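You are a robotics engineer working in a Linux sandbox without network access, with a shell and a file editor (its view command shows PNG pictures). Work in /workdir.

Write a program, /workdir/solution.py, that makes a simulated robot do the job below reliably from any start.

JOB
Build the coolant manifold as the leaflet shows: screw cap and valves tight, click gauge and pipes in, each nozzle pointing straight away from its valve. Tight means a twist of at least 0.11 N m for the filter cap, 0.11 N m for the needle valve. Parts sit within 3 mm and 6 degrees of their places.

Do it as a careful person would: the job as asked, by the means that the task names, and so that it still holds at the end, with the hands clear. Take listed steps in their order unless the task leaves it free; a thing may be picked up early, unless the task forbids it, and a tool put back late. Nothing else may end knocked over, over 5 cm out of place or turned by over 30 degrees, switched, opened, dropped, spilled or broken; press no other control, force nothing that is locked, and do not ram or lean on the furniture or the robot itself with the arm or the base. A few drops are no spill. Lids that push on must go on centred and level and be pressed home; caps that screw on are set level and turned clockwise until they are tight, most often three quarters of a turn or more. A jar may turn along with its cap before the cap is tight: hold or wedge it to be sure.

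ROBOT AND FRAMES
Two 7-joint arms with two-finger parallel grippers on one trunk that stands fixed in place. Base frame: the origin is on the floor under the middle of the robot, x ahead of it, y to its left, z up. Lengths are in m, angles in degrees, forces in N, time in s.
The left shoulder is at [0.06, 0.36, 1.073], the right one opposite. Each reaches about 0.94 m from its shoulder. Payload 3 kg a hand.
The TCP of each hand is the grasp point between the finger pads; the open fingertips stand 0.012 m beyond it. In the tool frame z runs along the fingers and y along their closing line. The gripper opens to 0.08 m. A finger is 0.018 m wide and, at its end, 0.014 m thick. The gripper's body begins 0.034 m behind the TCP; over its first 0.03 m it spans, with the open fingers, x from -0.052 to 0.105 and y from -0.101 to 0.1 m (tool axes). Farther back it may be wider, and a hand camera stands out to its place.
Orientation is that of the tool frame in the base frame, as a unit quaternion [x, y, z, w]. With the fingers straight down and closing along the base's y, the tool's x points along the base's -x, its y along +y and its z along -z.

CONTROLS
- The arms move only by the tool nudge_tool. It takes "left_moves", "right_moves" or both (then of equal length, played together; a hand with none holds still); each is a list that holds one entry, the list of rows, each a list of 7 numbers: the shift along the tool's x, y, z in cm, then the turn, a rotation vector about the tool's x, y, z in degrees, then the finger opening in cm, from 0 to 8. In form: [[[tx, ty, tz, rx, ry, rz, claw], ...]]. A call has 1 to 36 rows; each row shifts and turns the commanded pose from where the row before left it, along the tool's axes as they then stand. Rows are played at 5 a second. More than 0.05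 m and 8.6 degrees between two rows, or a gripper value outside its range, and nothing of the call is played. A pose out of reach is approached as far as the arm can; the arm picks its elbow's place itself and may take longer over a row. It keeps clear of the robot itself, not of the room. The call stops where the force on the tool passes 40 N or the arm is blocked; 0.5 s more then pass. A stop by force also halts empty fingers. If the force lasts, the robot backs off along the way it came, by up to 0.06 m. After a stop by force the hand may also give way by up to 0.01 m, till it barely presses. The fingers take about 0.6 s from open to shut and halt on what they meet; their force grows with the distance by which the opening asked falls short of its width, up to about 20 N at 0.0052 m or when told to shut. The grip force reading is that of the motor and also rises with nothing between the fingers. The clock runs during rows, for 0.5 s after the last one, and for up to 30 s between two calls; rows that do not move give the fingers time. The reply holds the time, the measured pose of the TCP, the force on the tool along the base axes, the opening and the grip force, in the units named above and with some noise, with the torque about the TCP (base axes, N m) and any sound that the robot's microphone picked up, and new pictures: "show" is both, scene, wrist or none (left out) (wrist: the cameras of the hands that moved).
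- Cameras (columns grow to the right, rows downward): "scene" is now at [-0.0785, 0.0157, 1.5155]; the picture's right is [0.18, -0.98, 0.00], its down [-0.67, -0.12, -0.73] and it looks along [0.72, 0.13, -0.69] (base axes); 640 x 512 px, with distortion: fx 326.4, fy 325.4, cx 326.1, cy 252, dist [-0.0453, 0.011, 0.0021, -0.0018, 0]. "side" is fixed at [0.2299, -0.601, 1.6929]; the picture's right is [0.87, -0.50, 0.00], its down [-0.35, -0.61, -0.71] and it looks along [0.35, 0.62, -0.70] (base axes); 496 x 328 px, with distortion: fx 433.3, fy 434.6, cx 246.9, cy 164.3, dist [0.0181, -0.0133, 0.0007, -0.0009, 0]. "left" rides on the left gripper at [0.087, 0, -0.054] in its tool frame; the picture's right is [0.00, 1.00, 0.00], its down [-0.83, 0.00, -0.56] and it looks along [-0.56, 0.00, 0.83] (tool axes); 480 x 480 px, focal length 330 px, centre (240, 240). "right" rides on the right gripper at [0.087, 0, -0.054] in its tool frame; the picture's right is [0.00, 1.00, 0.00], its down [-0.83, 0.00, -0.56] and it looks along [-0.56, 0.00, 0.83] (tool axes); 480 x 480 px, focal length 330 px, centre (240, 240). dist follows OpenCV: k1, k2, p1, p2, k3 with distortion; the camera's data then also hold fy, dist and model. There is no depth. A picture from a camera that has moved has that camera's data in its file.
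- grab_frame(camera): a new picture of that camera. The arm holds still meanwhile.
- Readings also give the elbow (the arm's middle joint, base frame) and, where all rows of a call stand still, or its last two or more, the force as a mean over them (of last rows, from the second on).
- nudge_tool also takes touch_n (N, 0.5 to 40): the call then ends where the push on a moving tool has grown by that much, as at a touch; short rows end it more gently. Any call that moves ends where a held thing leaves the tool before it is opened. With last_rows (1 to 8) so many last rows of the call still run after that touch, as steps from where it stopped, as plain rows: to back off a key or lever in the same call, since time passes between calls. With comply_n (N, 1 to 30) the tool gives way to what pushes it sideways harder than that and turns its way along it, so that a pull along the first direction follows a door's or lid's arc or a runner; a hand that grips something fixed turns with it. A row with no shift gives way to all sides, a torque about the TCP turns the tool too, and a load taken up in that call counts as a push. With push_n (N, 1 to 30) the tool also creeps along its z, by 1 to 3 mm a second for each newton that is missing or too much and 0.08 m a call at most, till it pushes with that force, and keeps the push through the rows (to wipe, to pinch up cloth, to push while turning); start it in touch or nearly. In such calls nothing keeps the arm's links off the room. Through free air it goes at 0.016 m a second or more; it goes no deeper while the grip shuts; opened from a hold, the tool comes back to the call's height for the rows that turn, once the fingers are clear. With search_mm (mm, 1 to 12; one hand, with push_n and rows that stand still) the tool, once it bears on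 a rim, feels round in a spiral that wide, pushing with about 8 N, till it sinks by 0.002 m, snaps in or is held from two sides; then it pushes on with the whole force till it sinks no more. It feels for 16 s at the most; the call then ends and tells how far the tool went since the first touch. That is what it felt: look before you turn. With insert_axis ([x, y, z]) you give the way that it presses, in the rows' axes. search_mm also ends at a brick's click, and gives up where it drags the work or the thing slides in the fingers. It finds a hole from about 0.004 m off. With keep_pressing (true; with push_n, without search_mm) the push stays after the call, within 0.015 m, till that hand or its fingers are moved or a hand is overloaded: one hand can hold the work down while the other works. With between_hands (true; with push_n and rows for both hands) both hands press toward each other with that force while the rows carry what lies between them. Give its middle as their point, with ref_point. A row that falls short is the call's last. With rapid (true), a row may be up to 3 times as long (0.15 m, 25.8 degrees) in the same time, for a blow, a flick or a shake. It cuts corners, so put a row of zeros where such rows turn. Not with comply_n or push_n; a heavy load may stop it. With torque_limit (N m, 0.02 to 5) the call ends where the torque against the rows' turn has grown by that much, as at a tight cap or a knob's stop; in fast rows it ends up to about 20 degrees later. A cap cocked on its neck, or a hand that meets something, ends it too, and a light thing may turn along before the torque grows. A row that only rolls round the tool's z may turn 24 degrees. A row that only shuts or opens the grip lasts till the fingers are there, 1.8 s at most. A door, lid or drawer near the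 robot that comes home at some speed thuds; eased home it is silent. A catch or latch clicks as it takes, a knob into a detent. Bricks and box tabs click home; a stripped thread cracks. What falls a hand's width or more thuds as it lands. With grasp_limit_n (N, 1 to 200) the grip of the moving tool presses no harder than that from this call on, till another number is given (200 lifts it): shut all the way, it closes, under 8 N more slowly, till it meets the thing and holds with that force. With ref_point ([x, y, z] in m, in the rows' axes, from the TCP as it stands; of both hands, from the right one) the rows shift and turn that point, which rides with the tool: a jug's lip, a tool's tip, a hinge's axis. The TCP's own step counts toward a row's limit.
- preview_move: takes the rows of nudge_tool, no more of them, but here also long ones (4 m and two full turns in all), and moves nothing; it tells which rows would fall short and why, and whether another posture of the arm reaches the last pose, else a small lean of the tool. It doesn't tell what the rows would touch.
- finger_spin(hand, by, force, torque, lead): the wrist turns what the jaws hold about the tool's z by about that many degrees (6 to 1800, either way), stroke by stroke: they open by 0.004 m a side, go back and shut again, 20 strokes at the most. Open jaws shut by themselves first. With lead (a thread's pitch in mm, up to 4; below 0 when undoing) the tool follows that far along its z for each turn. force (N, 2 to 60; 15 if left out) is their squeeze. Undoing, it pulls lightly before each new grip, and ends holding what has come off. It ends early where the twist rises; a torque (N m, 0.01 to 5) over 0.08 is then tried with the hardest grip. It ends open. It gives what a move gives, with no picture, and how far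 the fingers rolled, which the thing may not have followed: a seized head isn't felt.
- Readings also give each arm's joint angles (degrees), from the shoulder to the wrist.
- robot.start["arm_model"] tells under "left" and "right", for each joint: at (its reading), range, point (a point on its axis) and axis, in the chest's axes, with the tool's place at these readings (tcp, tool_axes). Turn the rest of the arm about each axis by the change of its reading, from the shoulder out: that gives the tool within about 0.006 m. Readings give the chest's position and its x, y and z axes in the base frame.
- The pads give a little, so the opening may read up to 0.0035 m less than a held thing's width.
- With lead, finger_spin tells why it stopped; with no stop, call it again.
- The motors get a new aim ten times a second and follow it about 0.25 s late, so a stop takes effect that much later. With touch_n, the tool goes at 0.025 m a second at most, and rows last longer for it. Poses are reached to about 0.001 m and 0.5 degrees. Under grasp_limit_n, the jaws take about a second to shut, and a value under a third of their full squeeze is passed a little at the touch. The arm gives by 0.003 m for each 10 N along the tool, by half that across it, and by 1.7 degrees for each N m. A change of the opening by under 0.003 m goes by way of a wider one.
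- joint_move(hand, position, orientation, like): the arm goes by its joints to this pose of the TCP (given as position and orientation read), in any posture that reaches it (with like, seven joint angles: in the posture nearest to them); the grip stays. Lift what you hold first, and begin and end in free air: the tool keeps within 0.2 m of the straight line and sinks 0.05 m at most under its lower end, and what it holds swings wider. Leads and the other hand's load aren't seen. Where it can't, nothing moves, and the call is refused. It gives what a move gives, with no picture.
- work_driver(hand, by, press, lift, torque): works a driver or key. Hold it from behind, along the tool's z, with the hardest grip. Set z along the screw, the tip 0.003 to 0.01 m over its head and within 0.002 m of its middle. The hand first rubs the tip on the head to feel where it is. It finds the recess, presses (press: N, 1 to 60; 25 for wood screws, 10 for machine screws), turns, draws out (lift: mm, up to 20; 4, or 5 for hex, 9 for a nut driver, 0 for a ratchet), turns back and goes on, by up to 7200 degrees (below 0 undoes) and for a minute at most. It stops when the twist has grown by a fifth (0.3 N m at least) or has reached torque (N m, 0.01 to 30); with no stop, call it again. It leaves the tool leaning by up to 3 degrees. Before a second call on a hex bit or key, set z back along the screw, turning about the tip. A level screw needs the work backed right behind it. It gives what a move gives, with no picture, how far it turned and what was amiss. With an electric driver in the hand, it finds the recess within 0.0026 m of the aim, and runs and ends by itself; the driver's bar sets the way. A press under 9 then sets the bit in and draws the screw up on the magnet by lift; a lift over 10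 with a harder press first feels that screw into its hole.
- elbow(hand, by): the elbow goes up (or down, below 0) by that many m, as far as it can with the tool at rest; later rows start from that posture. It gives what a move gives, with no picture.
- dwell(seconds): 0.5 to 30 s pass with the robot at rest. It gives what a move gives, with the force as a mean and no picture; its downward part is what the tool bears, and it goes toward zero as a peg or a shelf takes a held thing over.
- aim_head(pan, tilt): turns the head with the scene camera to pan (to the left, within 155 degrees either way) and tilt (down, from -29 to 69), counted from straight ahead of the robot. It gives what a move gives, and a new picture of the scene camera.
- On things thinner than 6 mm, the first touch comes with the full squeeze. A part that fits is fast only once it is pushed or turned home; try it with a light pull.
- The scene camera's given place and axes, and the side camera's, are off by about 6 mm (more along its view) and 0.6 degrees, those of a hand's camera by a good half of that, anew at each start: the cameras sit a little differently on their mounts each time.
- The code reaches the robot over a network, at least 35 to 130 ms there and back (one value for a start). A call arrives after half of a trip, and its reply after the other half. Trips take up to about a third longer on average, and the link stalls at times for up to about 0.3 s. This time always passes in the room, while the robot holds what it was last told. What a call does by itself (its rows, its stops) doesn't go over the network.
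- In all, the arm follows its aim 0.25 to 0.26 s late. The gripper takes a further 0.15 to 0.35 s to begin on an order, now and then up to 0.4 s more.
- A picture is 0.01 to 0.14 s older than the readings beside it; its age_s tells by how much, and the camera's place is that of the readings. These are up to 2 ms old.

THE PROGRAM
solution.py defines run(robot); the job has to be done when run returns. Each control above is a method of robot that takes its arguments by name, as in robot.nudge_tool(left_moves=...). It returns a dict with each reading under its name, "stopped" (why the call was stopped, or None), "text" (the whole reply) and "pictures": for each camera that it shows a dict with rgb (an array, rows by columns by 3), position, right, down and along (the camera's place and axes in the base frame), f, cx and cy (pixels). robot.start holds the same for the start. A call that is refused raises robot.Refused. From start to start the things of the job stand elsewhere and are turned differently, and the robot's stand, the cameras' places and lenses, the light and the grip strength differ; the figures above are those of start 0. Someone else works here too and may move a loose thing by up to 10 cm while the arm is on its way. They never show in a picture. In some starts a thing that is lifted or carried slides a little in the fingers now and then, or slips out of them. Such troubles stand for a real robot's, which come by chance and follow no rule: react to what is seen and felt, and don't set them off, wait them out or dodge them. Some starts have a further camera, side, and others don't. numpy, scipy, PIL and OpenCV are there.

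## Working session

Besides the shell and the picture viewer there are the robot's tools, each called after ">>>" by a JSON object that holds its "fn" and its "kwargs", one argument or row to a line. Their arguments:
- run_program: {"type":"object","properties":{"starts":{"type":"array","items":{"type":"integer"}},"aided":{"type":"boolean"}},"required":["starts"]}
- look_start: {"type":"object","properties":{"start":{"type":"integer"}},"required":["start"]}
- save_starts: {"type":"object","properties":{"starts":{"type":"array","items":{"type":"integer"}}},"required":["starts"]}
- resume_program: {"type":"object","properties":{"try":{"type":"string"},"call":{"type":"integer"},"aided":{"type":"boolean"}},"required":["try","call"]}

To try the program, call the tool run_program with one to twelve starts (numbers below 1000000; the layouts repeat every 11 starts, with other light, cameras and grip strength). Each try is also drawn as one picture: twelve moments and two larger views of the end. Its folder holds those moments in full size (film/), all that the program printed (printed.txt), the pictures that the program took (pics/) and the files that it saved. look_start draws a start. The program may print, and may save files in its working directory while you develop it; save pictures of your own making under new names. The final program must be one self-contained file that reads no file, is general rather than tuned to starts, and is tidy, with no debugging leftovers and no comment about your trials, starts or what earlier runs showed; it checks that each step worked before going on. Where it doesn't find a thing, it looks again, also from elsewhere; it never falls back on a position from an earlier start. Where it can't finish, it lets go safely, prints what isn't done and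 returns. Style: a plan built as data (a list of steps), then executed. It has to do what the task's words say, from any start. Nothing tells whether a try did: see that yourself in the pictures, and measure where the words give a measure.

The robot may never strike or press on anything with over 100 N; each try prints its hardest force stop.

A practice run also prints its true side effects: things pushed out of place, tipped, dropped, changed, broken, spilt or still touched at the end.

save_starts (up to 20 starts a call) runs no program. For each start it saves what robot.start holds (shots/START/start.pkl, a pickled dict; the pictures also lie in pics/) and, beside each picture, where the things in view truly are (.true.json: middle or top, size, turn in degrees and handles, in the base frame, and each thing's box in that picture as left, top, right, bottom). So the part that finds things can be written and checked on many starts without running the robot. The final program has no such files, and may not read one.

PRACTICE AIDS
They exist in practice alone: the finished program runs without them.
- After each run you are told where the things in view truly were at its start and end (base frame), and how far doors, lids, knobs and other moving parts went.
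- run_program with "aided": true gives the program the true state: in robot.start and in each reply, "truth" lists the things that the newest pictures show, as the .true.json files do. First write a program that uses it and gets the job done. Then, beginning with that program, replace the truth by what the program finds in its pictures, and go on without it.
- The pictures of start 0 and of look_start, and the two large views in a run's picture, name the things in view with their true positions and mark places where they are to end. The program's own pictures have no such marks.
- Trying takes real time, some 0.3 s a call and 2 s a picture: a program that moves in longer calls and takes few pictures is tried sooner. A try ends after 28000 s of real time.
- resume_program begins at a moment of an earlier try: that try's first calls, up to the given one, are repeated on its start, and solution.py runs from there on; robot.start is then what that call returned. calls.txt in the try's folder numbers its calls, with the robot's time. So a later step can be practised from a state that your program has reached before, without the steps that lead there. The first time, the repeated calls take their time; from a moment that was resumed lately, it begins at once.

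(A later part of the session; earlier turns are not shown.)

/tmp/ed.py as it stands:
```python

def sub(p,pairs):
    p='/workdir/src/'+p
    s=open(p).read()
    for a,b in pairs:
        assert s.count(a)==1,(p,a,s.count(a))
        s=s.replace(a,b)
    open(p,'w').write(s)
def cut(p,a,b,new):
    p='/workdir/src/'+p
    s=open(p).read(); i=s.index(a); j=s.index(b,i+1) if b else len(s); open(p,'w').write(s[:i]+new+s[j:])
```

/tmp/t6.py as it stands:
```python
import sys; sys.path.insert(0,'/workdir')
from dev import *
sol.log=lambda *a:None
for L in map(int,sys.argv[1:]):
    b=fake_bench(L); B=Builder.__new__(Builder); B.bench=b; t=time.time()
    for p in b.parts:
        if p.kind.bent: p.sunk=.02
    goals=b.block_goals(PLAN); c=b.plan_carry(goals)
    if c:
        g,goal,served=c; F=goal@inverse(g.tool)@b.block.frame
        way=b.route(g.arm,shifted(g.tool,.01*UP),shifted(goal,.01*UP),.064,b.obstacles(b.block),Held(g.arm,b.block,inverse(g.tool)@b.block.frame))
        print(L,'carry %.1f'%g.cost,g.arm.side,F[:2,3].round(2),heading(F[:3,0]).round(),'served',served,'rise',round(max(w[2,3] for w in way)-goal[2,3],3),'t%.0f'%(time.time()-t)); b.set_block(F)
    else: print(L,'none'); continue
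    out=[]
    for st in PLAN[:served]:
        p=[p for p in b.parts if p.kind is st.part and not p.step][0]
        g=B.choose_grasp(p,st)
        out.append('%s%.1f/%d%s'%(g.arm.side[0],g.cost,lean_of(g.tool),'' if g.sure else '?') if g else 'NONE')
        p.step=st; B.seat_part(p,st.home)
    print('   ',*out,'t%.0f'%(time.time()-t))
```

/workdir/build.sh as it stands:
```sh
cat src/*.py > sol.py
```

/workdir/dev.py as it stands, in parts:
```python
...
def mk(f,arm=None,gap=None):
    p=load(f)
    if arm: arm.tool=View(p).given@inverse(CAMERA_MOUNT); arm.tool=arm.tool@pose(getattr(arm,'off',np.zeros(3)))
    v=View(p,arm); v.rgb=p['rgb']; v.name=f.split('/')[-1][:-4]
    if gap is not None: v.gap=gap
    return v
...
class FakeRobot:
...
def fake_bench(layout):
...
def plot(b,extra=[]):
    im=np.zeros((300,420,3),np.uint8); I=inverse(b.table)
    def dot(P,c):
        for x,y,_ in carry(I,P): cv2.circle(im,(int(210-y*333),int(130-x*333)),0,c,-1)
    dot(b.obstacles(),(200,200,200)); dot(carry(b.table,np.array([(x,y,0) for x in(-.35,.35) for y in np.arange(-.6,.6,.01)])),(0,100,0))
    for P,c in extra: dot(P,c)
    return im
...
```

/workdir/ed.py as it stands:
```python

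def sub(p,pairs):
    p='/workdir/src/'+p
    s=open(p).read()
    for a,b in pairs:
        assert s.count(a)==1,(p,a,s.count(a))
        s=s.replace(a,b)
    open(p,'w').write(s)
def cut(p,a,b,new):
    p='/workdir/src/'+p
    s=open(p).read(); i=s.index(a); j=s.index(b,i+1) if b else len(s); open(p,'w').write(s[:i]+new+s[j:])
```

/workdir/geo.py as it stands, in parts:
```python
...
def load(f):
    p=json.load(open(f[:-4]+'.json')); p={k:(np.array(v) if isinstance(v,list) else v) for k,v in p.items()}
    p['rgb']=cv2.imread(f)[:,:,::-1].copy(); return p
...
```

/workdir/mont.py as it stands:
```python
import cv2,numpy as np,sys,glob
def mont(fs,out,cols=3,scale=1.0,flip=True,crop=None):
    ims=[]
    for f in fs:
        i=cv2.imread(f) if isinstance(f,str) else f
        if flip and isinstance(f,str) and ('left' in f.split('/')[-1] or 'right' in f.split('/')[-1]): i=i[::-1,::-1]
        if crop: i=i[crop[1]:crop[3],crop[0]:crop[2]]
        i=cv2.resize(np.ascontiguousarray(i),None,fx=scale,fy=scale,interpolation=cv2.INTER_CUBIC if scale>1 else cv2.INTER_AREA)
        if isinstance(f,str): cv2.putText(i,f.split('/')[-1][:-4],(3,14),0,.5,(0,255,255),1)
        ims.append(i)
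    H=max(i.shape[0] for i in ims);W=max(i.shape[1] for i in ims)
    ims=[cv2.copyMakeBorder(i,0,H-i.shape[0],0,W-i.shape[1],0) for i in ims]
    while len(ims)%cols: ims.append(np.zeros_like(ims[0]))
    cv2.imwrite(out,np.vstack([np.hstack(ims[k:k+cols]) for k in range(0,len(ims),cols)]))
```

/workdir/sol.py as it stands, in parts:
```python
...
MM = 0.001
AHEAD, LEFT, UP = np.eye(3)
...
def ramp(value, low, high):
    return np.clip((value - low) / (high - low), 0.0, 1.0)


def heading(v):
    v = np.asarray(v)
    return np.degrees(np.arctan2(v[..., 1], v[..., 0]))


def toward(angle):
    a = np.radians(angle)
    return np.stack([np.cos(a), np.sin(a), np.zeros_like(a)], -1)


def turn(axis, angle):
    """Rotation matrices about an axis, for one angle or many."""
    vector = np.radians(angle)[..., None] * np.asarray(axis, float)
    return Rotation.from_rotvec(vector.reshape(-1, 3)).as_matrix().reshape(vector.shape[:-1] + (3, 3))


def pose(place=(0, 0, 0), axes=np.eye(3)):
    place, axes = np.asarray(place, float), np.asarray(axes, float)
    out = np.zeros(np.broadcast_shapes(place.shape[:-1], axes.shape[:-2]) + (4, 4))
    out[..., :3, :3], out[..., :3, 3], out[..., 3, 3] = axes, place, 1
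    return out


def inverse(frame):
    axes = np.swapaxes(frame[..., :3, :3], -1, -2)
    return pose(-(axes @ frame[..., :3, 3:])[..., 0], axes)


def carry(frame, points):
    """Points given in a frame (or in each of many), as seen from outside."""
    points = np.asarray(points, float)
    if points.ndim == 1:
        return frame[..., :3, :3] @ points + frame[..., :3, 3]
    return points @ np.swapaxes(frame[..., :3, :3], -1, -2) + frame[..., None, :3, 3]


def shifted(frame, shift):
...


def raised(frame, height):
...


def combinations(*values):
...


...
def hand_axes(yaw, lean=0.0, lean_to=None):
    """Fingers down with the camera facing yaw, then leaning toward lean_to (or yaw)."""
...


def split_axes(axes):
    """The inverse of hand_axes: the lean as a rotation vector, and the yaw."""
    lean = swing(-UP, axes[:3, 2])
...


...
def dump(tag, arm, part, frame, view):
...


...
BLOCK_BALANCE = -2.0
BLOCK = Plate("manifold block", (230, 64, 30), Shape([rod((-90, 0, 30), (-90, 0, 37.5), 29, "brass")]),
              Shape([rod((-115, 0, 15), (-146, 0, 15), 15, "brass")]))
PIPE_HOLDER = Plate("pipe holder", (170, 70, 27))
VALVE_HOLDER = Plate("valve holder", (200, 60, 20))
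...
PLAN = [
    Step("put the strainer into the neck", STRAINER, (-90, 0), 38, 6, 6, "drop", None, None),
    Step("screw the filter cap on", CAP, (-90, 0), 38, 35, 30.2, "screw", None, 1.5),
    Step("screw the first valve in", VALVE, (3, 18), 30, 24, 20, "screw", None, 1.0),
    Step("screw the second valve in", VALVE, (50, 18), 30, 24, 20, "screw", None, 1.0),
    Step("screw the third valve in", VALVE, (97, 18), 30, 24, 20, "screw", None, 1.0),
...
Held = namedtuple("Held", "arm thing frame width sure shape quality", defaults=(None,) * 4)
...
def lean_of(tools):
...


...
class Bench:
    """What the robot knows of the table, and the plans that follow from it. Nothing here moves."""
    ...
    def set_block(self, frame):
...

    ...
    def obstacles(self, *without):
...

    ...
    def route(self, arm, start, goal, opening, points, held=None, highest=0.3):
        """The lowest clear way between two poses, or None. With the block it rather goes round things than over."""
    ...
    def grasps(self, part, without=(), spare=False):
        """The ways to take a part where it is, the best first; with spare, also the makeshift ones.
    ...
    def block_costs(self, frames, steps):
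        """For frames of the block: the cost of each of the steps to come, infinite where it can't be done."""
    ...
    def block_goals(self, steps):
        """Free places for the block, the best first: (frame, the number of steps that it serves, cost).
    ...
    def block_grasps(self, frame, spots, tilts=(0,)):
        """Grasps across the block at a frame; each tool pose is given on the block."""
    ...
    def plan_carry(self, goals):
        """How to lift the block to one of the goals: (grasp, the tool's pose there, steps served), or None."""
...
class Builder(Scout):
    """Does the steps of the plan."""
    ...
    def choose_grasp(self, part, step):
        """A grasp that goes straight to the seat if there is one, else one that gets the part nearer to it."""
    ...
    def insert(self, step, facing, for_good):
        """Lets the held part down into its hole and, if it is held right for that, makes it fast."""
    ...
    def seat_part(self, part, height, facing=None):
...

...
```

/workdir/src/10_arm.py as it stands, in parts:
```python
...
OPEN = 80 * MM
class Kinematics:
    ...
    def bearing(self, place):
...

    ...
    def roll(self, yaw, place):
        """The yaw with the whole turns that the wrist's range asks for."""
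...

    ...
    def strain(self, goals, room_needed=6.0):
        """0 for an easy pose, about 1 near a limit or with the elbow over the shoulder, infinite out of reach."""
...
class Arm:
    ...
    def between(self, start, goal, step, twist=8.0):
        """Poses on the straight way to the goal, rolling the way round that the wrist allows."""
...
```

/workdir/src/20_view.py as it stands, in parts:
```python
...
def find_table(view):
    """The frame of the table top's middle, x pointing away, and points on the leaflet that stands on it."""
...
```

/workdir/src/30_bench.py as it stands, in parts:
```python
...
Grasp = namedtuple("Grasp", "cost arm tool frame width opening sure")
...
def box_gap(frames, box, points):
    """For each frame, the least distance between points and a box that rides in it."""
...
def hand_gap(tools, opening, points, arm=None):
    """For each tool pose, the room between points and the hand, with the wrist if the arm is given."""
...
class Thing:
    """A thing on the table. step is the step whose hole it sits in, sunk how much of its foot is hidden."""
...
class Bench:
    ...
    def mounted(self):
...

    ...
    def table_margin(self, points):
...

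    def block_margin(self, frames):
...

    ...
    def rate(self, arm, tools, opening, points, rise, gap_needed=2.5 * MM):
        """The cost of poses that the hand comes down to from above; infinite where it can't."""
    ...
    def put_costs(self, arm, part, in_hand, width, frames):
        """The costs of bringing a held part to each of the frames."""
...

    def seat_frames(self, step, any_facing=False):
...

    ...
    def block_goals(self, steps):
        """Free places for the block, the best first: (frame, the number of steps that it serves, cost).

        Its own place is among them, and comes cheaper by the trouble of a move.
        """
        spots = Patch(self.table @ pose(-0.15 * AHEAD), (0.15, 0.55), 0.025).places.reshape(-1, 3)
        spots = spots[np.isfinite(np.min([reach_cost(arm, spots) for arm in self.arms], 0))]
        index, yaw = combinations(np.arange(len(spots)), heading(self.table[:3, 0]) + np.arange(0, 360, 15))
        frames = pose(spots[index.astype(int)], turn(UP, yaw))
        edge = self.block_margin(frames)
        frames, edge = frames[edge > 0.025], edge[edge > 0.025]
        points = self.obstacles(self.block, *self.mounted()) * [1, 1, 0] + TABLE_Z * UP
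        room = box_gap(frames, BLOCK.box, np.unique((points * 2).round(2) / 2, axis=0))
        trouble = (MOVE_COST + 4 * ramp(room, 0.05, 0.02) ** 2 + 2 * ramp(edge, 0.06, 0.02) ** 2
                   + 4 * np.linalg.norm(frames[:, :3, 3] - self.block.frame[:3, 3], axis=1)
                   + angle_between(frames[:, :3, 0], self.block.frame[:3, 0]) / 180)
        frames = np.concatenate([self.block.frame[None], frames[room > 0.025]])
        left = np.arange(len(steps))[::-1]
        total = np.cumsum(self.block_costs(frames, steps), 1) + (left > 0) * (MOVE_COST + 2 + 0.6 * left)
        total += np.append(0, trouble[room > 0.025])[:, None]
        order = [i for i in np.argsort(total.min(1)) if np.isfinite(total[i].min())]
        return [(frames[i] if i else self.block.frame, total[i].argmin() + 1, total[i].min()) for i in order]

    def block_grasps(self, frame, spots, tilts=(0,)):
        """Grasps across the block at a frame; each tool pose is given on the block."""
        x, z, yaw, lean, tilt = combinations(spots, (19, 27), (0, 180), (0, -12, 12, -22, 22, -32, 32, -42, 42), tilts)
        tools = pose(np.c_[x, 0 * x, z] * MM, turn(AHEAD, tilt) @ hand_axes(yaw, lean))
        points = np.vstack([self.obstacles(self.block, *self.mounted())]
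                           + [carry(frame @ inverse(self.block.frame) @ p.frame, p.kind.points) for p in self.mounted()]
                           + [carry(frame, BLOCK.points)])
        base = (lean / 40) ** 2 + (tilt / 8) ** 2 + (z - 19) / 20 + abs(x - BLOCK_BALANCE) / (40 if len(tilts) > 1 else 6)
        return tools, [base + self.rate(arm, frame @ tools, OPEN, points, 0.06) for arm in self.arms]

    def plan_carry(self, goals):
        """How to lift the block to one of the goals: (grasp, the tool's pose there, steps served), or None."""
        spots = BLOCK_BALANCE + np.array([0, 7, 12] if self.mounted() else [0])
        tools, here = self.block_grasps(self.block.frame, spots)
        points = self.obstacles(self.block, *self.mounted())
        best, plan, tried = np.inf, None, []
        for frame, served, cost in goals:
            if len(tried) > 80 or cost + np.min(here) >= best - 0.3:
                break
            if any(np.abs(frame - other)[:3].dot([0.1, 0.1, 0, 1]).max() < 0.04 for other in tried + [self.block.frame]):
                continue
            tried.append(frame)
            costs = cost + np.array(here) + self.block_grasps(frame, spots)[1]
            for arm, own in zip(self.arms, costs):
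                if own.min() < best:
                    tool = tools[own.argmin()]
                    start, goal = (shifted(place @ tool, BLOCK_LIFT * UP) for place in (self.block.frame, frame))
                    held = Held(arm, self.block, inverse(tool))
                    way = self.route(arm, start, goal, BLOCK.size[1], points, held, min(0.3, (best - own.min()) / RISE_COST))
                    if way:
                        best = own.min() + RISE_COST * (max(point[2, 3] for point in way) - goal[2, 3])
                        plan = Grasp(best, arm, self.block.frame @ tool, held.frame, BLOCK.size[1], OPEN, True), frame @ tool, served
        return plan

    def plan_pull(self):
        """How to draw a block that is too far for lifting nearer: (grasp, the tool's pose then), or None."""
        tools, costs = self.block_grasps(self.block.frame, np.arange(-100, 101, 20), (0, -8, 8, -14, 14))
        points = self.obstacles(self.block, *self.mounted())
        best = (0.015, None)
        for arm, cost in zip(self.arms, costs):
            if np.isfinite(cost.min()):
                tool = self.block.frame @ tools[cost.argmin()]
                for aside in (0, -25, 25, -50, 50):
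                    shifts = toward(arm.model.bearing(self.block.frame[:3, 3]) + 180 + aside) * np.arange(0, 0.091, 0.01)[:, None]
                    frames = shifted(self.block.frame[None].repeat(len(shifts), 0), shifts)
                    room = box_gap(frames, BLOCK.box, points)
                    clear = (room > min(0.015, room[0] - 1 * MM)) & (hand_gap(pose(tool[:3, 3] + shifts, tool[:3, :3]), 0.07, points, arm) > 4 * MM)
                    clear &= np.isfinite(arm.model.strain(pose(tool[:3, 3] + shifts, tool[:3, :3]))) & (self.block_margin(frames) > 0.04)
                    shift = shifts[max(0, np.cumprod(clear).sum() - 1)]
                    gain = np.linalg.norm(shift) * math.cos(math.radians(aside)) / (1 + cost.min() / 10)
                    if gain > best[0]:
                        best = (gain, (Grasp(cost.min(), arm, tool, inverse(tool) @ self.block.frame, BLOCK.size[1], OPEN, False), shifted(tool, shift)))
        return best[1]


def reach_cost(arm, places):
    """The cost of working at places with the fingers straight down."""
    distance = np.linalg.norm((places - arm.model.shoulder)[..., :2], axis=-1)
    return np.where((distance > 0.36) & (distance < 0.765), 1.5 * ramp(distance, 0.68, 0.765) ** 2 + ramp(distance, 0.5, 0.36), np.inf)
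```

```bash
cd /workdir; grep -v "go joints\|go swing\| go " runs/015_start29/log.txt | head -40 | cut -c1-150; grep -v "go joints\|go swing\| go " runs/014_start18/log.txt | grep -n "pull\|carry" | head; python3 t6.py 7; python3 -c "
from mont import mont; import glob
mont(['runs/015_start29/pics/004_scene.png','runs/015_start29/film/'+sorted(__import__('os').listdir('runs/015_start29/film'))[-1]],'/tmp/a.png',2,1)"; ls runs/015_start29/film
```

```text
  56 elbow [12.0, 52.0, 21.0, 68.0, -21.0, 38.0, -55.0] 44.8
  57 ELBOW [19.0, 51.0, 10.0, 69.0, -8.0, 37.0, -61.0] None 46
  62 elbow [11.0, 54.0, 24.0, 70.0, -33.0, 21.0, -135.0] 49.9
  63 ELBOW [15.0, 52.0, 17.0, 70.0, -23.0, 19.0, -140.0] None 51
  65 calibrate right 3 3
  65 block 0.946 [889.1 142.9 740.0 y103.5 t0.0] [888.2 142.3 740.0 y103.5 t0.0]
  80 elbow [25.0, 44.0, -20.0, 73.0, 19.0, 54.0, -74.0] 68.5
  81 ELBOW [18.0, 43.0, -10.0, 73.0, 9.0, 53.0, -69.0] None 69.7
  86 elbow [39.0, 46.0, -28.0, 73.0, 22.0, 54.0, 54.0] 74.5
  87 ELBOW [34.0, 44.0, -19.0, 74.0, 15.0, 53.0, 58.0] None 75.6
  89 calibrate left 3 3
  89 block 0.886 [889.4 142.8 740.0 y103.5 t0.0] [889.1 142.9 740.0 y103.5 t0.0]
 124 short nozzle pipe 0.666 [782.8 -177.2 746.2 y-46.5 t0.1] None
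 124 middle nozzle pipe 0.754 [750.2 -220.9 746.5 y-21.5 t0.3] None
 124 tall nozzle pipe 0.696 [815.8 -132.9 746.1 y-36.1 t0.1] None
 176 pressure gauge 0.695 [756.4 553.4 740.0 y0.0 t0.0] None
 176 filter cap 0.657 [720.4 74.4 740.0 y0.0 t0.0] None
 176 needle valve 0.656 [653.9 359.8 740.0 y0.0 t0.0] None
 176 needle valve 0.591 [621.5 3.2 740.0 y0.0 t0.0] None
 176 gauze strainer 0.588 [641.5 204.1 740.0 y0.0 t0.0] None
 176 needle valve 0.547 [740.8 251.9 740.0 y0.0 t0.0] None
 214 pull 4.63 [806.6 188.6 767.0 y100.3 t156.7] [875.4 201.1 767.0 y100.3 t156.7]
 230 block 0.764 [889.6 142.6 740.0 y103.5 t0.0] [889.4 142.8 740.0 y103.5 t0.0]
 233 feel None [0.4, 0.1, -0.3]
 249 block 0.914 [822.8 131.0 740.0 y104.9 t0.0] [823.0 131.1 740.0 y104.0 t0.0]
 268 pull 0.936 [797.7 114.6 759.0 y104.9 t168.0] [822.8 131.0 759.0 y104.9 t168.0]
 279 block 0.848 [822.8 131.1 740.0 y104.9 t0.0] [822.8 131.0 740.0 y104.9 t0.0]
 283 feel None [-0.3, -0.2, 0.0]
 296 elbow [-1.0, 46.0, 25.0, 70.0, -21.0, 57.0, -129.0] 164
 298 ELBOW [8.0, 44.0, 11.0, 70.0, -8.0, 55.0, -135.0] None 166
 299 block 0.926 [796.9 114.8 740.0 y105.2 t0.0] [797.6 115.0 740.0 y104.9 t0.0]
 325 SETBACK there is no way to bring the block within reach
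 339 block 0.931 [796.9 115.3 740.0 y105.1 t0.0] [796.9 114.8 740.0 y105.2 t0.0]
 364 SETBACK there is no way to bring the block within reach
 380 block 0.93 [797.0 115.2 740.0 y105.1 t0.0] [796.9 115.3 740.0 y105.1 t0.0]
 403 SETBACK there is no way to bring the block within reach
 417 block 0.923 [796.9 115.1 740.0 y105.1 t0.0] [797.0 115.2 740.0 y105.1 t0.0]
 436 SETBACK there is no way to bring the block within reach
 451 block 0.928 [797.0 115.0 740.0 y105.1 t0.0] [796.9 115.1 740.0 y105.1 t0.0]
 468 SETBACK there is no way to bring the block within reach
14: 142 pull 3.93 [811.7 169.1 765.9 y98.5 t149.0] [880.6 181.6 765.9 y98.5 t149.0]
19: 194 carry 18.7 [673.0 530.0 759.0 y-90.0 t165.0] [823.5 128.9 759.0 y103.2 t165.0] 6
122:1082 pull 2.23 [582.6 459.3 766.0 y-92.2 t180.0] [669.6 482.4 766.0 y-92.2 t180.0]
7 | pull [-0.07  0.02] | carry 20.8 l x-2 l22 -> [0.67 0.53] -90: l0.0/0 l0.0/0 l0.0/0 l0.0/0 l0.0/0 l0.0/0 | carry 10.1 l x5 l0 -> [0.67 0.  ] -90: r2.3/19 r0.0/0 r0.6/4 t43
00_0s.png
01_12s.png
02_29s.png
03_45s.png
04_57s.png
05_76s.png
06_114s.png
07_146s.png
08_165s.png
09_200s.png
10_255s.png
11_276s.png[ WARN:0@0.021] global loadsave.cpp:275 findDecoder imread_('runs/015_start29/pics/004_scene.png'): can't open/read file: check file path/integrity
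Traceback (most recent call last):
  File "<string>", line 3, in <module>
    mont(['runs/015_start29/pics/004_scene.png','runs/015_start29/film/'+sorted(__import__('os').listdir('runs/015_start29/film'))[-1]],'/tmp/a.png',2,1)
    ~~~~^^^^^^^^^^^^^^^^^^^^^^^^^^^^^^^^^^^^^^^^^^^^^^^^^^^^^^^^^^^^^^^^^^^^^^^^^^^^^^^^^^^^^^^^^^^^^^^^^^^^^^^^^^^^^^^^^^^^^^^^^^^^^^^^^^^^^^^^^^^^^^^^^
  File "/workdir/mont.py", line 8, in mont
    i=cv2.resize(np.ascontiguousarray(i),None,fx=scale,fy=scale,interpolation=cv2.INTER_CUBIC if scale>1 else cv2.INTER_AREA)
cv2.error: OpenCV(4.12.0) :-1: error: (-5:Bad argument) in function 'resize'
> Overload resolution failed:
>  - src data type = object is not supported
>  - Expected Ptr<cv::UMat> for argument 'src'
```

View /tmp/a.png

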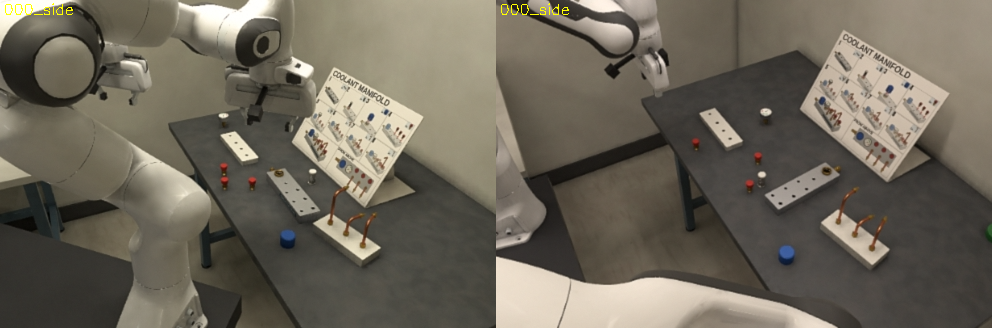

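```bash
cd /workdir; cat > t8.py <<'E'
import sys; sys.path.insert(0,'/workdir')
from dev import *
sol.log=lambda *a:None
b=fake_bench(7); b.unknown=.045
T,leaf=find_table(mk(sorted(glob.glob('runs/015_start29/pics/*scene.png'))[1])); b2=Bench(b.arms,T,leaf); print(b.table[:2,3],T[:2,3]); b.table,b.leaflet=T,b2.leaflet
for p in b.parts:
    if p.kind.bent: p.sunk=.02
    print(p.kind.name,p.frame[:2,3].round(3))
print(b.block.frame[:2,3])
ims=[]
for F in (pose([.8228,.131,.74],turn(UP,104.9)),pose([.797,.115,.74],turn(UP,105.1))):
    b.set_block(F); t=time.time()
    goals=b.block_goals(PLAN); print(len(goals),[(f[:2,3].round(2).tolist(),round(heading(f[:3,0])),int(s),round(c,1)) for f,s,c in goals[:8]])
    print('here',b.block_costs(F[None],PLAN).round(1))
    tools,here=b.block_grasps(F,[-2.]); print([h.min() for h in here])
    c=b.plan_carry(goals); print(c and (c[0].cost,c[1][:2,3]),time.time()-t)
    ims.append(plot(b,[(np.array([f[:3,3] for f,s,c in goals]),(0,0,255))]))
cv2.imwrite('/tmp/a.png',cv2.resize(np.hstack(ims),None,fx=1.5,fy=1.5))
E
python3 t8.py
```

```text
[0.948 0.128] [0.948 0.112]
gauze strainer [0.641 0.205]
filter cap [0.721 0.075]
needle valve [0.655 0.36 ]
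needle valve [0.741 0.252]
needle valve [0.622 0.003]
pressure gauge [0.757 0.554]
short nozzle pipe [ 0.782 -0.177]
middle nozzle pipe [ 0.75  -0.221]
tall nozzle pipe [ 0.816 -0.133]
[0.88951326 0.14210274]
58 [([0.67, 0.56], 90, 6, np.float64(14.3)), ([0.67, 0.54], -90, 6, np.float64(14.6)), ([0.67, 0.51], -90, 6, np.float64(15.1)), ([0.67, 0.56], -90, 6, np.float64(15.1)), ([0.75, -0.04], 45, 1, np.float64(15.9)), ([0.8, -0.34], 30, 1, np.float64(16.0)), ([0.82, -0.34], 30, 1, np.float64(16.1)), ([0.75, -0.04], 30, 1, np.float64(16.1))]
here [[inf inf inf 1.2 0.6 inf inf inf inf]]
[np.float64(0.9274166164438976), np.float64(inf)]
None 18.273565769195557
58 [([0.67, 0.56], 90, 6, np.float64(14.3)), ([0.67, 0.54], -90, 6, np.float64(14.6)), ([0.67, 0.51], -90, 6, np.float64(15.1)), ([0.67, 0.56], -90, 6, np.float64(15.1)), ([0.75, -0.04], 45, 1, np.float64(15.8)), ([0.8, -0.34], 30, 1, np.float64(15.9)), ([0.75, -0.04], 30, 1, np.float64(16.0)), ([0.82, -0.34], 30, 1, np.float64(16.0))]
here [[inf inf 1.3 0.6 0.2 inf inf inf inf]]
[np.float64(0.7294589113118155), np.float64(inf)]
None 13.68717908859253
```

View /tmp/a.png

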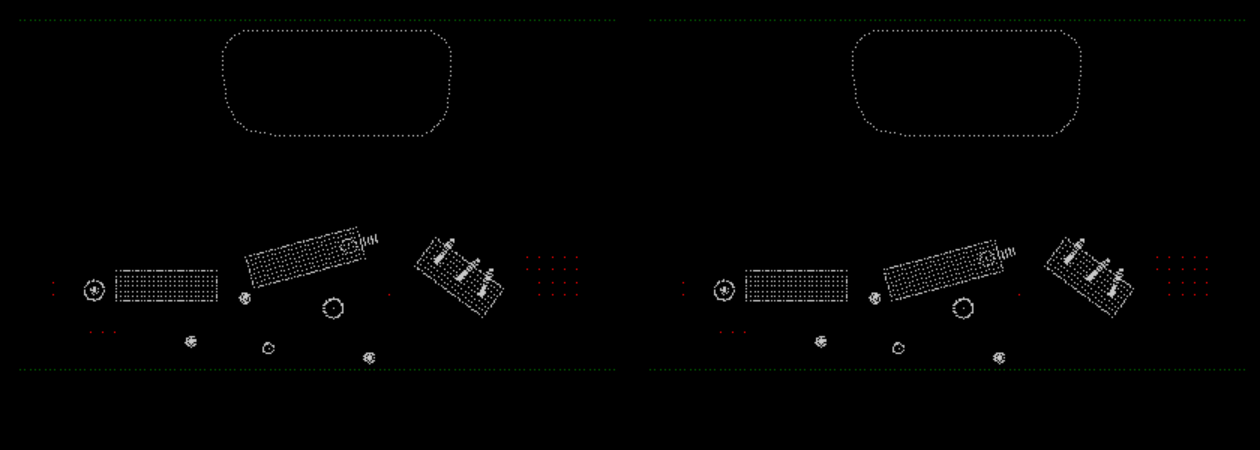

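```bash
cd /workdir; cat >> t8.py <<'E'
points=b.obstacles(b.block)
for f,s,c in goals[:14]:
    there=b.block_grasps(f,[-2.])[1]; both=np.array(here)+there
    print(f[:2,3].round(2),round(heading(f[:3,0])),s,[round(x.min(),1) for x in there],both.min(1).round(1),end=' ')
    if np.isfinite(both.min()):
        arm=b.arms[0]; tool=tools[both[0].argmin()]; st,go=(shifted(p@tool,.01*UP) for p in (b.block.frame,f))
        print('lean',round(lean_of(tool)),'rolls',[round(arm.model.roll(split_axes(x)[1],x[:3,3])) for x in (st,go)],b.route(arm,st,go,.064,points,Held(arm,b.block,inverse(tool))) is not None,end=' ')
        print(arm.model.strain(arm.between(raised(st,.85),raised(go,.85),.06),2.).round(1)[::3],end='')
    print()
E
sed -i 's/^for F in (pose(\[.8228,.131,.74\],turn(UP,104.9)),/for F in (/; s/turn(UP,105.1))):/turn(UP,105.1)),):/' t8.py; python3 t8.py | tail -14
```

```text
[0.67 0.56] 90 6 [np.float64(inf), np.float64(inf)] [inf inf] 
[0.67 0.54] -90 6 [np.float64(inf), np.float64(inf)] [inf inf] 
[0.67 0.51] -90 6 [np.float64(0.2), np.float64(inf)] [1.5 inf] lean 12 rolls [-75, 90] True [0. 0. 0. 0. 0. 0. 0. 0.]
[0.67 0.56] -90 6 [np.float64(inf), np.float64(inf)] [inf inf] 
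[ 0.75 -0.04] 45 1 [np.float64(1.3), np.float64(0.2)] [inf inf] 
[ 0.8  -0.34] 30 1 [np.float64(inf), np.float64(0.2)] [inf inf] 
[ 0.75 -0.04] 30 1 [np.float64(0.8), np.float64(0.2)] [inf inf] 
[ 0.82 -0.34] 30 1 [np.float64(inf), np.float64(inf)] [inf inf] 
[ 0.8  -0.36] 15 1 [np.float64(inf), np.float64(0.1)] [inf inf] 
[ 0.82 -0.36] 15 1 [np.float64(inf), np.float64(0.2)] [inf inf] 
[ 0.77 -0.36] 15 1 [np.float64(inf), np.float64(0.1)] [inf inf] 
[ 0.82 -0.34] 45 1 [np.float64(inf), np.float64(0.2)] [inf inf] 
[ 0.77 -0.36] 0 1 [np.float64(inf), np.float64(0.1)] [inf inf] 
[ 0.8  -0.34] 15 1 [np.float64(inf), np.float64(inf)] [inf inf] 
```

```bash
cd /workdir; cat > t8.py <<'E'
import sys; sys.path.insert(0,'/workdir')
from dev import *
ims=[]
import pickle
B={}
for L in range(11):
    b=fake_bench(L); B[L]=b; I=inverse(b.table)
    f=lambda F:'%5.2f %5.2f %4.0f'%(*(I@F)[:2,3],heading((I@F)[:3,0]))
    print(L,'T %.2f %.2f %.0f'%(*b.table[:2,3],heading(b.table[:3,0])),'| blk',f(b.block.frame),*['| %s %s'%(h.kind.name[0],f(h.frame)) for h in sorted(b.holders,key=lambda h:h.kind.name)],'|',*['%.2f,%.2f'%tuple((I@p.frame)[:2,3]) for p in b.parts[:6]])
    ims.append(plot(b)[:260])
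pickle.dump(B,open('/tmp/benches.pkl','wb'))
ims.append(ims[0]*0); cv2.imwrite('/tmp/a.png',np.vstack([np.hstack(ims[i:i+4]) for i in (0,4,8)]))
E
python3 t8.py; nproc
```

```text
0 T 0.90 0.12 0 | blk -0.10 -0.07 -175 | p -0.09 -0.28  100 | v -0.19  0.29  -90 | -0.19,0.01 -0.27,-0.24 -0.29,0.25 -0.16,0.09 -0.24,0.01 -0.03,0.25
1 T 0.88 0.14 0 | blk -0.18  0.02  162 | p -0.01 -0.22   70 | v -0.17  0.27  -90 | -0.18,-0.15 -0.22,-0.40 -0.29,0.36 -0.26,0.19 -0.15,0.42 -0.21,0.43
2 T 0.89 0.11 0 | blk -0.08 -0.00  176 | p -0.07 -0.17  126 | v -0.18  0.30  -90 | -0.27,-0.08 -0.24,-0.31 -0.27,0.40 -0.15,0.16 -0.24,0.34 -0.20,0.08
3 T 0.90 0.13 0 | blk -0.09  0.06   31 | p -0.10 -0.27   70 | v -0.23  0.31 -105 | -0.29,-0.42 -0.22,-0.18 -0.28,0.04 -0.18,-0.11 -0.06,0.29 -0.18,0.36
4 T 0.90 0.13 0 | blk -0.16 -0.06    4 | p -0.09 -0.29   66 | v -0.19  0.28  -90 | -0.25,-0.25 -0.29,-0.37 -0.05,0.18 -0.13,0.01 -0.11,0.15 -0.29,0.31
5 T 0.68 -0.59 -45 | blk -0.15 -0.02  -93 | p -0.12 -0.25  103 | v -0.18  0.31   90 | -0.05,0.02 -0.25,-0.19 -0.31,0.11 -0.29,0.18 -0.24,0.07 -0.16,0.48
6 T 0.89 0.15 1 | blk -0.06  0.08   -4 | p -0.02 -0.17  102 | v -0.17  0.31  -91 | -0.09,-0.04 -0.22,-0.36 -0.29,0.23 -0.27,-0.07 -0.24,0.20 -0.08,0.49
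7 T 0.95 0.13 0 | blk -0.06  0.01  103 | p -0.17 -0.30   53 | v -0.18  0.28  -90 | -0.31,0.08 -0.23,-0.05 -0.29,0.23 -0.21,0.12 -0.33,-0.13 -0.19,0.43
8 T 0.89 0.13 0 | blk -0.16 -0.03  -99 | p -0.12 -0.30   52 | v -0.18  0.28  -90 | -0.31,0.03 -0.26,-0.25 -0.28,0.10 -0.06,0.05 -0.27,0.36 -0.08,0.40
9 T 0.88 0.12 0 | blk -0.18 -0.11  178 | p -0.11 -0.26   67 | v -0.17  0.29  -90 | -0.21,-0.20 -0.06,0.03 -0.04,0.37 -0.31,0.05 -0.22,0.01 -0.24,0.11
10 T 0.90 0.12 0 | blk -0.09  0.02   89 | p -0.14 -0.26   97 | v -0.16  0.31 -120 | -0.20,-0.02 -0.15,-0.39 -0.31,0.28 -0.12,0.43 -0.20,0.19 -0.25,0.05
2
```

View /tmp/a.png

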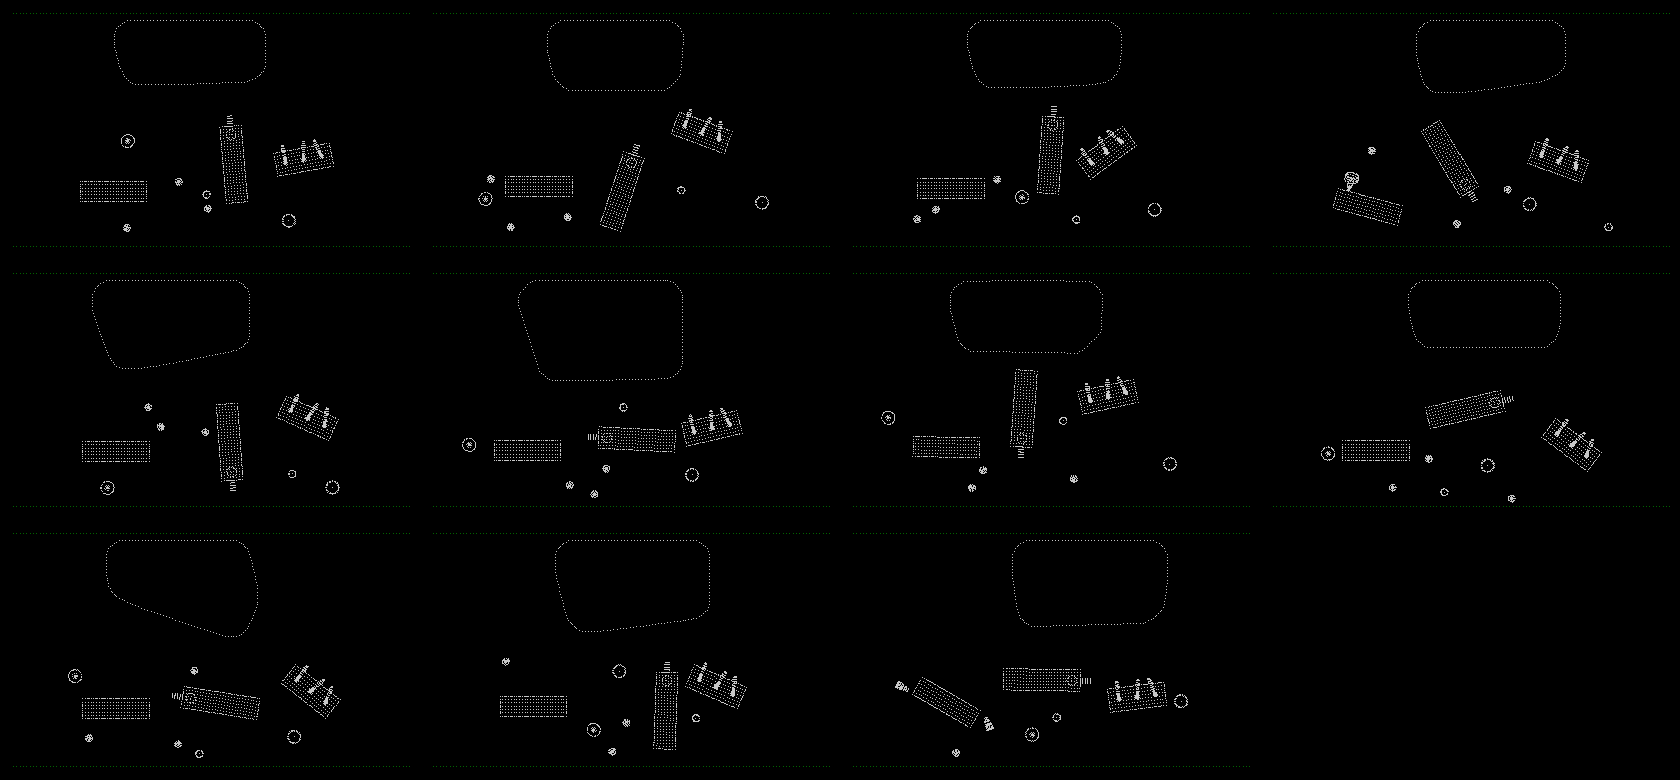

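```bash
cd /workdir; python3 - <<'E'
exec(open('/tmp/ed.py').read())
sub('30_bench.py',[('''frames, edge = frames[edge > 0.025], edge[edge > 0.025]''','''frames, edge = frames[edge > 0.012], edge[edge > 0.012]'''),
('''MOVE_COST + 4 * ramp(room, 0.05, 0.02) ** 2 + 2 * ramp(edge, 0.06, 0.02) ** 2''','''MOVE_COST + 7 * ramp(room, 0.05, 0.01) ** 2 + 4 * ramp(edge, 0.06, 0.005) ** 2'''),
('frames[room > 0.025]])','frames[room > 0.016]])'),('trouble[room > 0.025])','trouble[room > 0.016])')])
cut('30_bench.py','''        best, plan, tried = np.inf, None, []''','''            for arm, own in zip(self.arms, costs):''','''        best, plan, routed = np.inf, None, [self.block.frame]
        for frame, served, cost in goals[:250]:
            if len(routed) > 40 or cost + np.min(here) >= best - 0.3:
                break
            if any(np.abs(frame - other)[:3].dot([0.1, 0.1, 0, 1]).max() < 0.04 for other in routed):
                continue
            costs = cost + np.array(self.block_grasps(frame, spots, costs=here)[1])
            routed += [frame] * int(costs.min() < best)
''')
cut('30_bench.py','''    def block_grasps(''','''    def plan_carry(''','''    def block_grasps(self, frame, spots, tilts=(0,), costs=None):
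        """Grasps across the block at a frame: the tool poses on the block, and each arm's costs added to those given."""
        x, z, yaw, lean, tilt = combinations(spots, (19, 27), (0, 180), (0, -12, 12, -22, 22, -32, 32, -42, 42), tilts)
        tools = pose(np.c_[x, 0 * x, z] * MM, turn(AHEAD, tilt) @ hand_axes(yaw, lean))
        points = np.vstack([self.obstacles(self.block, *self.mounted())]
                           + [carry(frame @ inverse(self.block.frame) @ p.frame, p.kind.points) for p in self.mounted()]
                           + [carry(frame, BLOCK.points)])
        base = (lean / 40) ** 2 + (tilt / 8) ** 2 + (z - 19) / 20 + abs(x - BLOCK_BALANCE) / (40 if len(tilts) > 1 else 6)
        costs = base + (np.zeros((len(self.arms), 1)) if costs is None else costs)
        for arm, cost in zip(self.arms, costs):
            live = np.isfinite(cost)
            cost[live] += self.rate(arm, frame @ tools[live], OPEN, points, 0.06)
        return tools, costs

''')
sub('30_bench.py',[('costs = cost + np.array(self.block_grasps(frame, spots, costs=here)[1])','costs = cost + self.block_grasps(frame, spots, costs=here)[1]')])
E
sh build.sh; cat > t9.py <<'E'
import sys; sys.path.insert(0,'/workdir')
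from dev import *
import copy
sol.log=lambda *a:None
BS=pickle.load(open('/tmp/benches.pkl','rb'))
def random_bench(seed):
    r=np.random.default_rng(seed); L=r.integers(11); b0=BS[L]
    b=Bench(b0.arms,b0.table,b0.leaflet[b0.leaflet[:,2]<.751]-.01*UP); b.unknown=.045; T=b.table
    if L==5: b.arms=b.arms[1:]
    def free(kind,F,gap):
        P=carry(F,kind.points)
        return b.table_margin(P).min()>.01 and box_gap(F[None],kind.box+[[0,0,-1],[0,0,1]],b.obstacles())[0]>gap
    def rnd(x,y,yaw): return T@pose([r.uniform(*x),r.uniform(*y),0],turn(UP,r.uniform(*yaw)))
    while True:
        F=rnd((-.18,-.05),(-.11,.08),(0,360))
        if free(BLOCK,F,0.0): b.block.frame=F; break
    for kind,a in ((PIPE_HOLDER,((-.17,-.01),(-.31,-.16),(50,127))),(VALVE_HOLDER,((-.23,-.16),(.27,.31),(-120,-88)))):
        for _ in range(500):
            F=rnd(*a)
            if free(kind,F,.015): break
        b.holders.append(Thing(kind,F))
    H=b.holders[0].frame
    for p,x,yaw in zip(b.parts[6:],(0,-55,55),(-100,-75,-90)): p.frame=H@pose([x*MM,0,.006],turn(UP,yaw)); p.sunk=.02
    for p in b.parts[:6]:
        y={'gauze':(-.42,.08),'filte':(-.4,.03),'needl':(-.13,.43),'press':(.05,.49)}[p.kind.name[:5]]
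        while True:
            F=rnd((-.33,-.04),y,(0,360))
            if free(p.kind,F,.02) and min(np.linalg.norm((F[:3,3]-a.model.shoulder)[:2]) for a in b.arms)<.82: p.frame=F; break
    return L,b
def plan(b):
    B=Builder.__new__(Builder); B.bench=b; todo=list(PLAN); out=[]
    for _ in range(8):
        if not todo: break
        goals=b.block_goals(todo); c=None if goals and goals[0][0] is b.block.frame else b.plan_carry(goals)
        st=[s for f,s,_ in goals if f is b.block.frame]
        if c:
            g,goal,served=c; F=goal@inverse(g.tool)@b.block.frame; out.append('c%.0f%s:%d'%(g.cost,g.arm.side[0],served)); b.set_block(F)
        elif st: served=st[0]; out.append('stay:%d'%served)
        else:
            p=b.plan_pull()
            if not p: out.append('STUCK(%d)'%len(goals)); break
            b.set_block(shifted(b.block.frame,p[1][:3,3]-p[0].tool[:3,3])); out.append('pull'); continue
        for s in todo[:served]:
            p=[p for p in b.parts if p.kind is s.part and not p.step][0]
            g=B.choose_grasp(p,s)
            direct=g and np.isfinite(b.put_costs(g.arm,p,g.frame,g.width,b.seat_frames(s)).min())
            if not direct: out.append(p.kind.name[:3]+('*' if g else ' NONE'))
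            p.step=s; B.seat_part(p,s.home)
        todo=todo[served:]
    return out
if __name__=='__main__':
    for seed in range(int(sys.argv[1]),int(sys.argv[2])):
        L,b=random_bench(seed); t=time.time(); out=plan(b); print(seed,'L%d'%L,*out,'t%.0f'%(time.time()-t),flush=True)
        if any('STUCK' in o or 'NONE' in o for o in out): cv2.imwrite('/tmp/stuck%d.png'%seed,plot(b)[:260])
E
export OMP_NUM_THREADS=1 OPENBLAS_NUM_THREADS=1; (timeout 560 python3 t9.py 0 30 > /tmp/r1.txt 2>&1 &); timeout 560 python3 t9.py 30 60 > /tmp/r2.txt 2>&1; cat /tmp/r1.txt /tmp/r2.txt
```

```text
0 L9 c6l:9 t26
1 L5 c5r:9 t29
2 L9 c6l:9 t33
3 L8 c8l:9 t32
4 L7 c8l:9 t27
5 L7 pull c18l:1 c13l:8 t51
6 L4 c7l:9 t27
7 L10 pull c9l:9 gau NONE t48
8 L7 STUCK(279) t12
9 L4 c11l:9 t34
10 L8 stay:6 c9l:3 t74
11 L1 c8l:9 t32
12 L6 pull pull c7r:9 t68
13 L9 c15l:1 c12l:8 t57
30 L1 c6l:9 t28
31 L6 c5l:9 t16
32 L9 c6l:9 t25
33 L9 c7l:9 t23
34 L0 pull c10l:9 t41
35 L1 c12l:9 t23
36 L4 c11l:9 t22
37 L1 pull stay:1 c8l:8 t79
38 L2 c5l:9 t28
39 L10 c10l:9 t30
40 L6 c9l:9 t30
41 L7 pull c15l:9 t40
42 L0 c11l:9 t28
43 L5 c7r:9 t33
44 L7 c9l:9 t27
45 L10 c10l:9 t32
46 L5 c6r:9 t31
```

```bash
cd /workdir; cat > t8.py <<'E'
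from t9 import *
ims=[]
for seed in (7,8):
    L,b=random_bench(seed); ims.append(plot(b)[:260]); print(b.block.frame[:2,3],heading(b.block.frame[:3,0]),b.parts[5].frame[:2,3])
    if seed==8:
        print(b.block_grasps(b.block.frame,np.arange(-100,101,20),(0,-8,8,-14,14))[1].min(1), b.block_grasps(b.block.frame,[-2.])[1].min(1))
    else: print(len(b.grasps(b.parts[5])), len(b.grasps(b.parts[5],spare=True)))
cv2.imwrite('/tmp/a.png',cv2.resize(np.hstack(ims+[cv2.imread('/tmp/stuck7.png')]),None,fx=1.2,fy=1.2))
E
python3 t8.py
```

```text
[0.83663779 0.15738028] 81.07458839661307 [0.6476038  0.55734615]
205 205
[0.89634599 0.07855506] -76.1223831047896 [0.82650671 0.55949094]
[5.54967767        inf] [inf inf]
```

View /tmp/a.png

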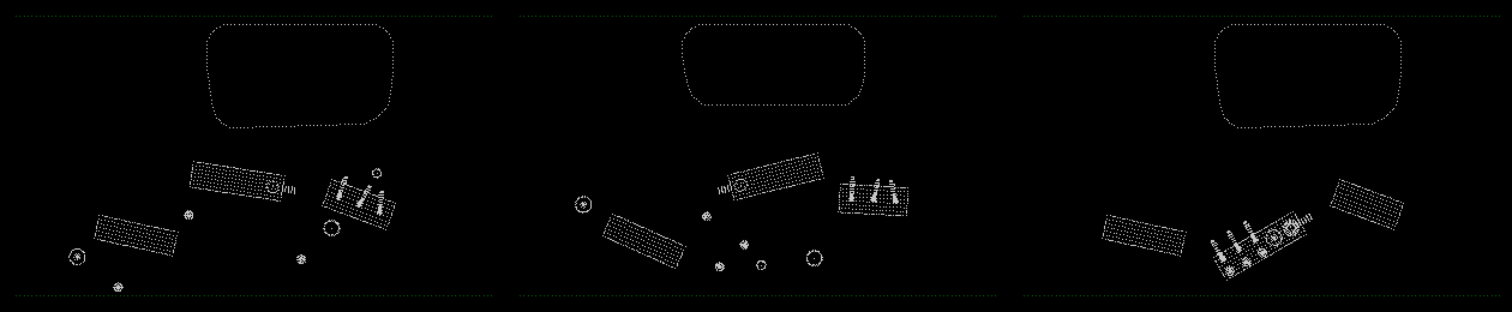

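```bash
cd /workdir; python3 - <<'E'
exec(open('/tmp/ed.py').read())
cut('30_bench.py','''        best = (0.015, None)''','''def reach_cost''','''        best = (0.01, None)
        for arm, cost in zip(self.arms, costs):
            for index, aside in itertools.product(np.argsort(cost)[:min(8, np.isfinite(cost).sum())], (0, -25, 25, -50, 50)):
                tool = self.block.frame @ tools[index]
                shifts = toward(arm.model.bearing(self.block.frame[:3, 3]) + 180 + aside) * np.arange(0, 0.091, 0.01)[:, None]
                frames, hands = shifted(self.block.frame, shifts), shifted(tool, shifts)
                room = box_gap(frames, BLOCK.box, points)
                clear = (room > min(0.015, room[0] - 1 * MM)) & (hand_gap(hands, 0.07, points, arm) > 4 * MM)
                clear &= np.isfinite(arm.model.strain(hands)) & (self.block_margin(frames) > 0.04)
                last = max(0, np.cumprod(clear).sum() - 1)
                gain = np.linalg.norm(shifts[last]) * math.cos(math.radians(aside)) / (1 + cost[index] / 10)
                if gain > best[0]:
                    best = (gain, (Grasp(cost[index], arm, tool, inverse(tools[index]), BLOCK.size[1], OPEN, False), hands[last]))
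        return best[1]


''')
E
sh build.sh; export OMP_NUM_THREADS=1 OPENBLAS_NUM_THREADS=1; python3 t9.py 8 9 & python3 t6.py 7; wait
```

```text
7 | pull [-0.07  0.02] | carry 17.5 l x-2 l22 -> [0.65 0.58] 90: l0.0/0 l0.0/0 l0.0/0 l0.0/0 l0.0/0 l0.0/0 | carry 11.5 l x5 l12 -> [0.67 0.03] 90: r2.3/19 r0.0/4 r0.8/14 t64
8 L7 pull c22l:6 c11l:3 t77
```

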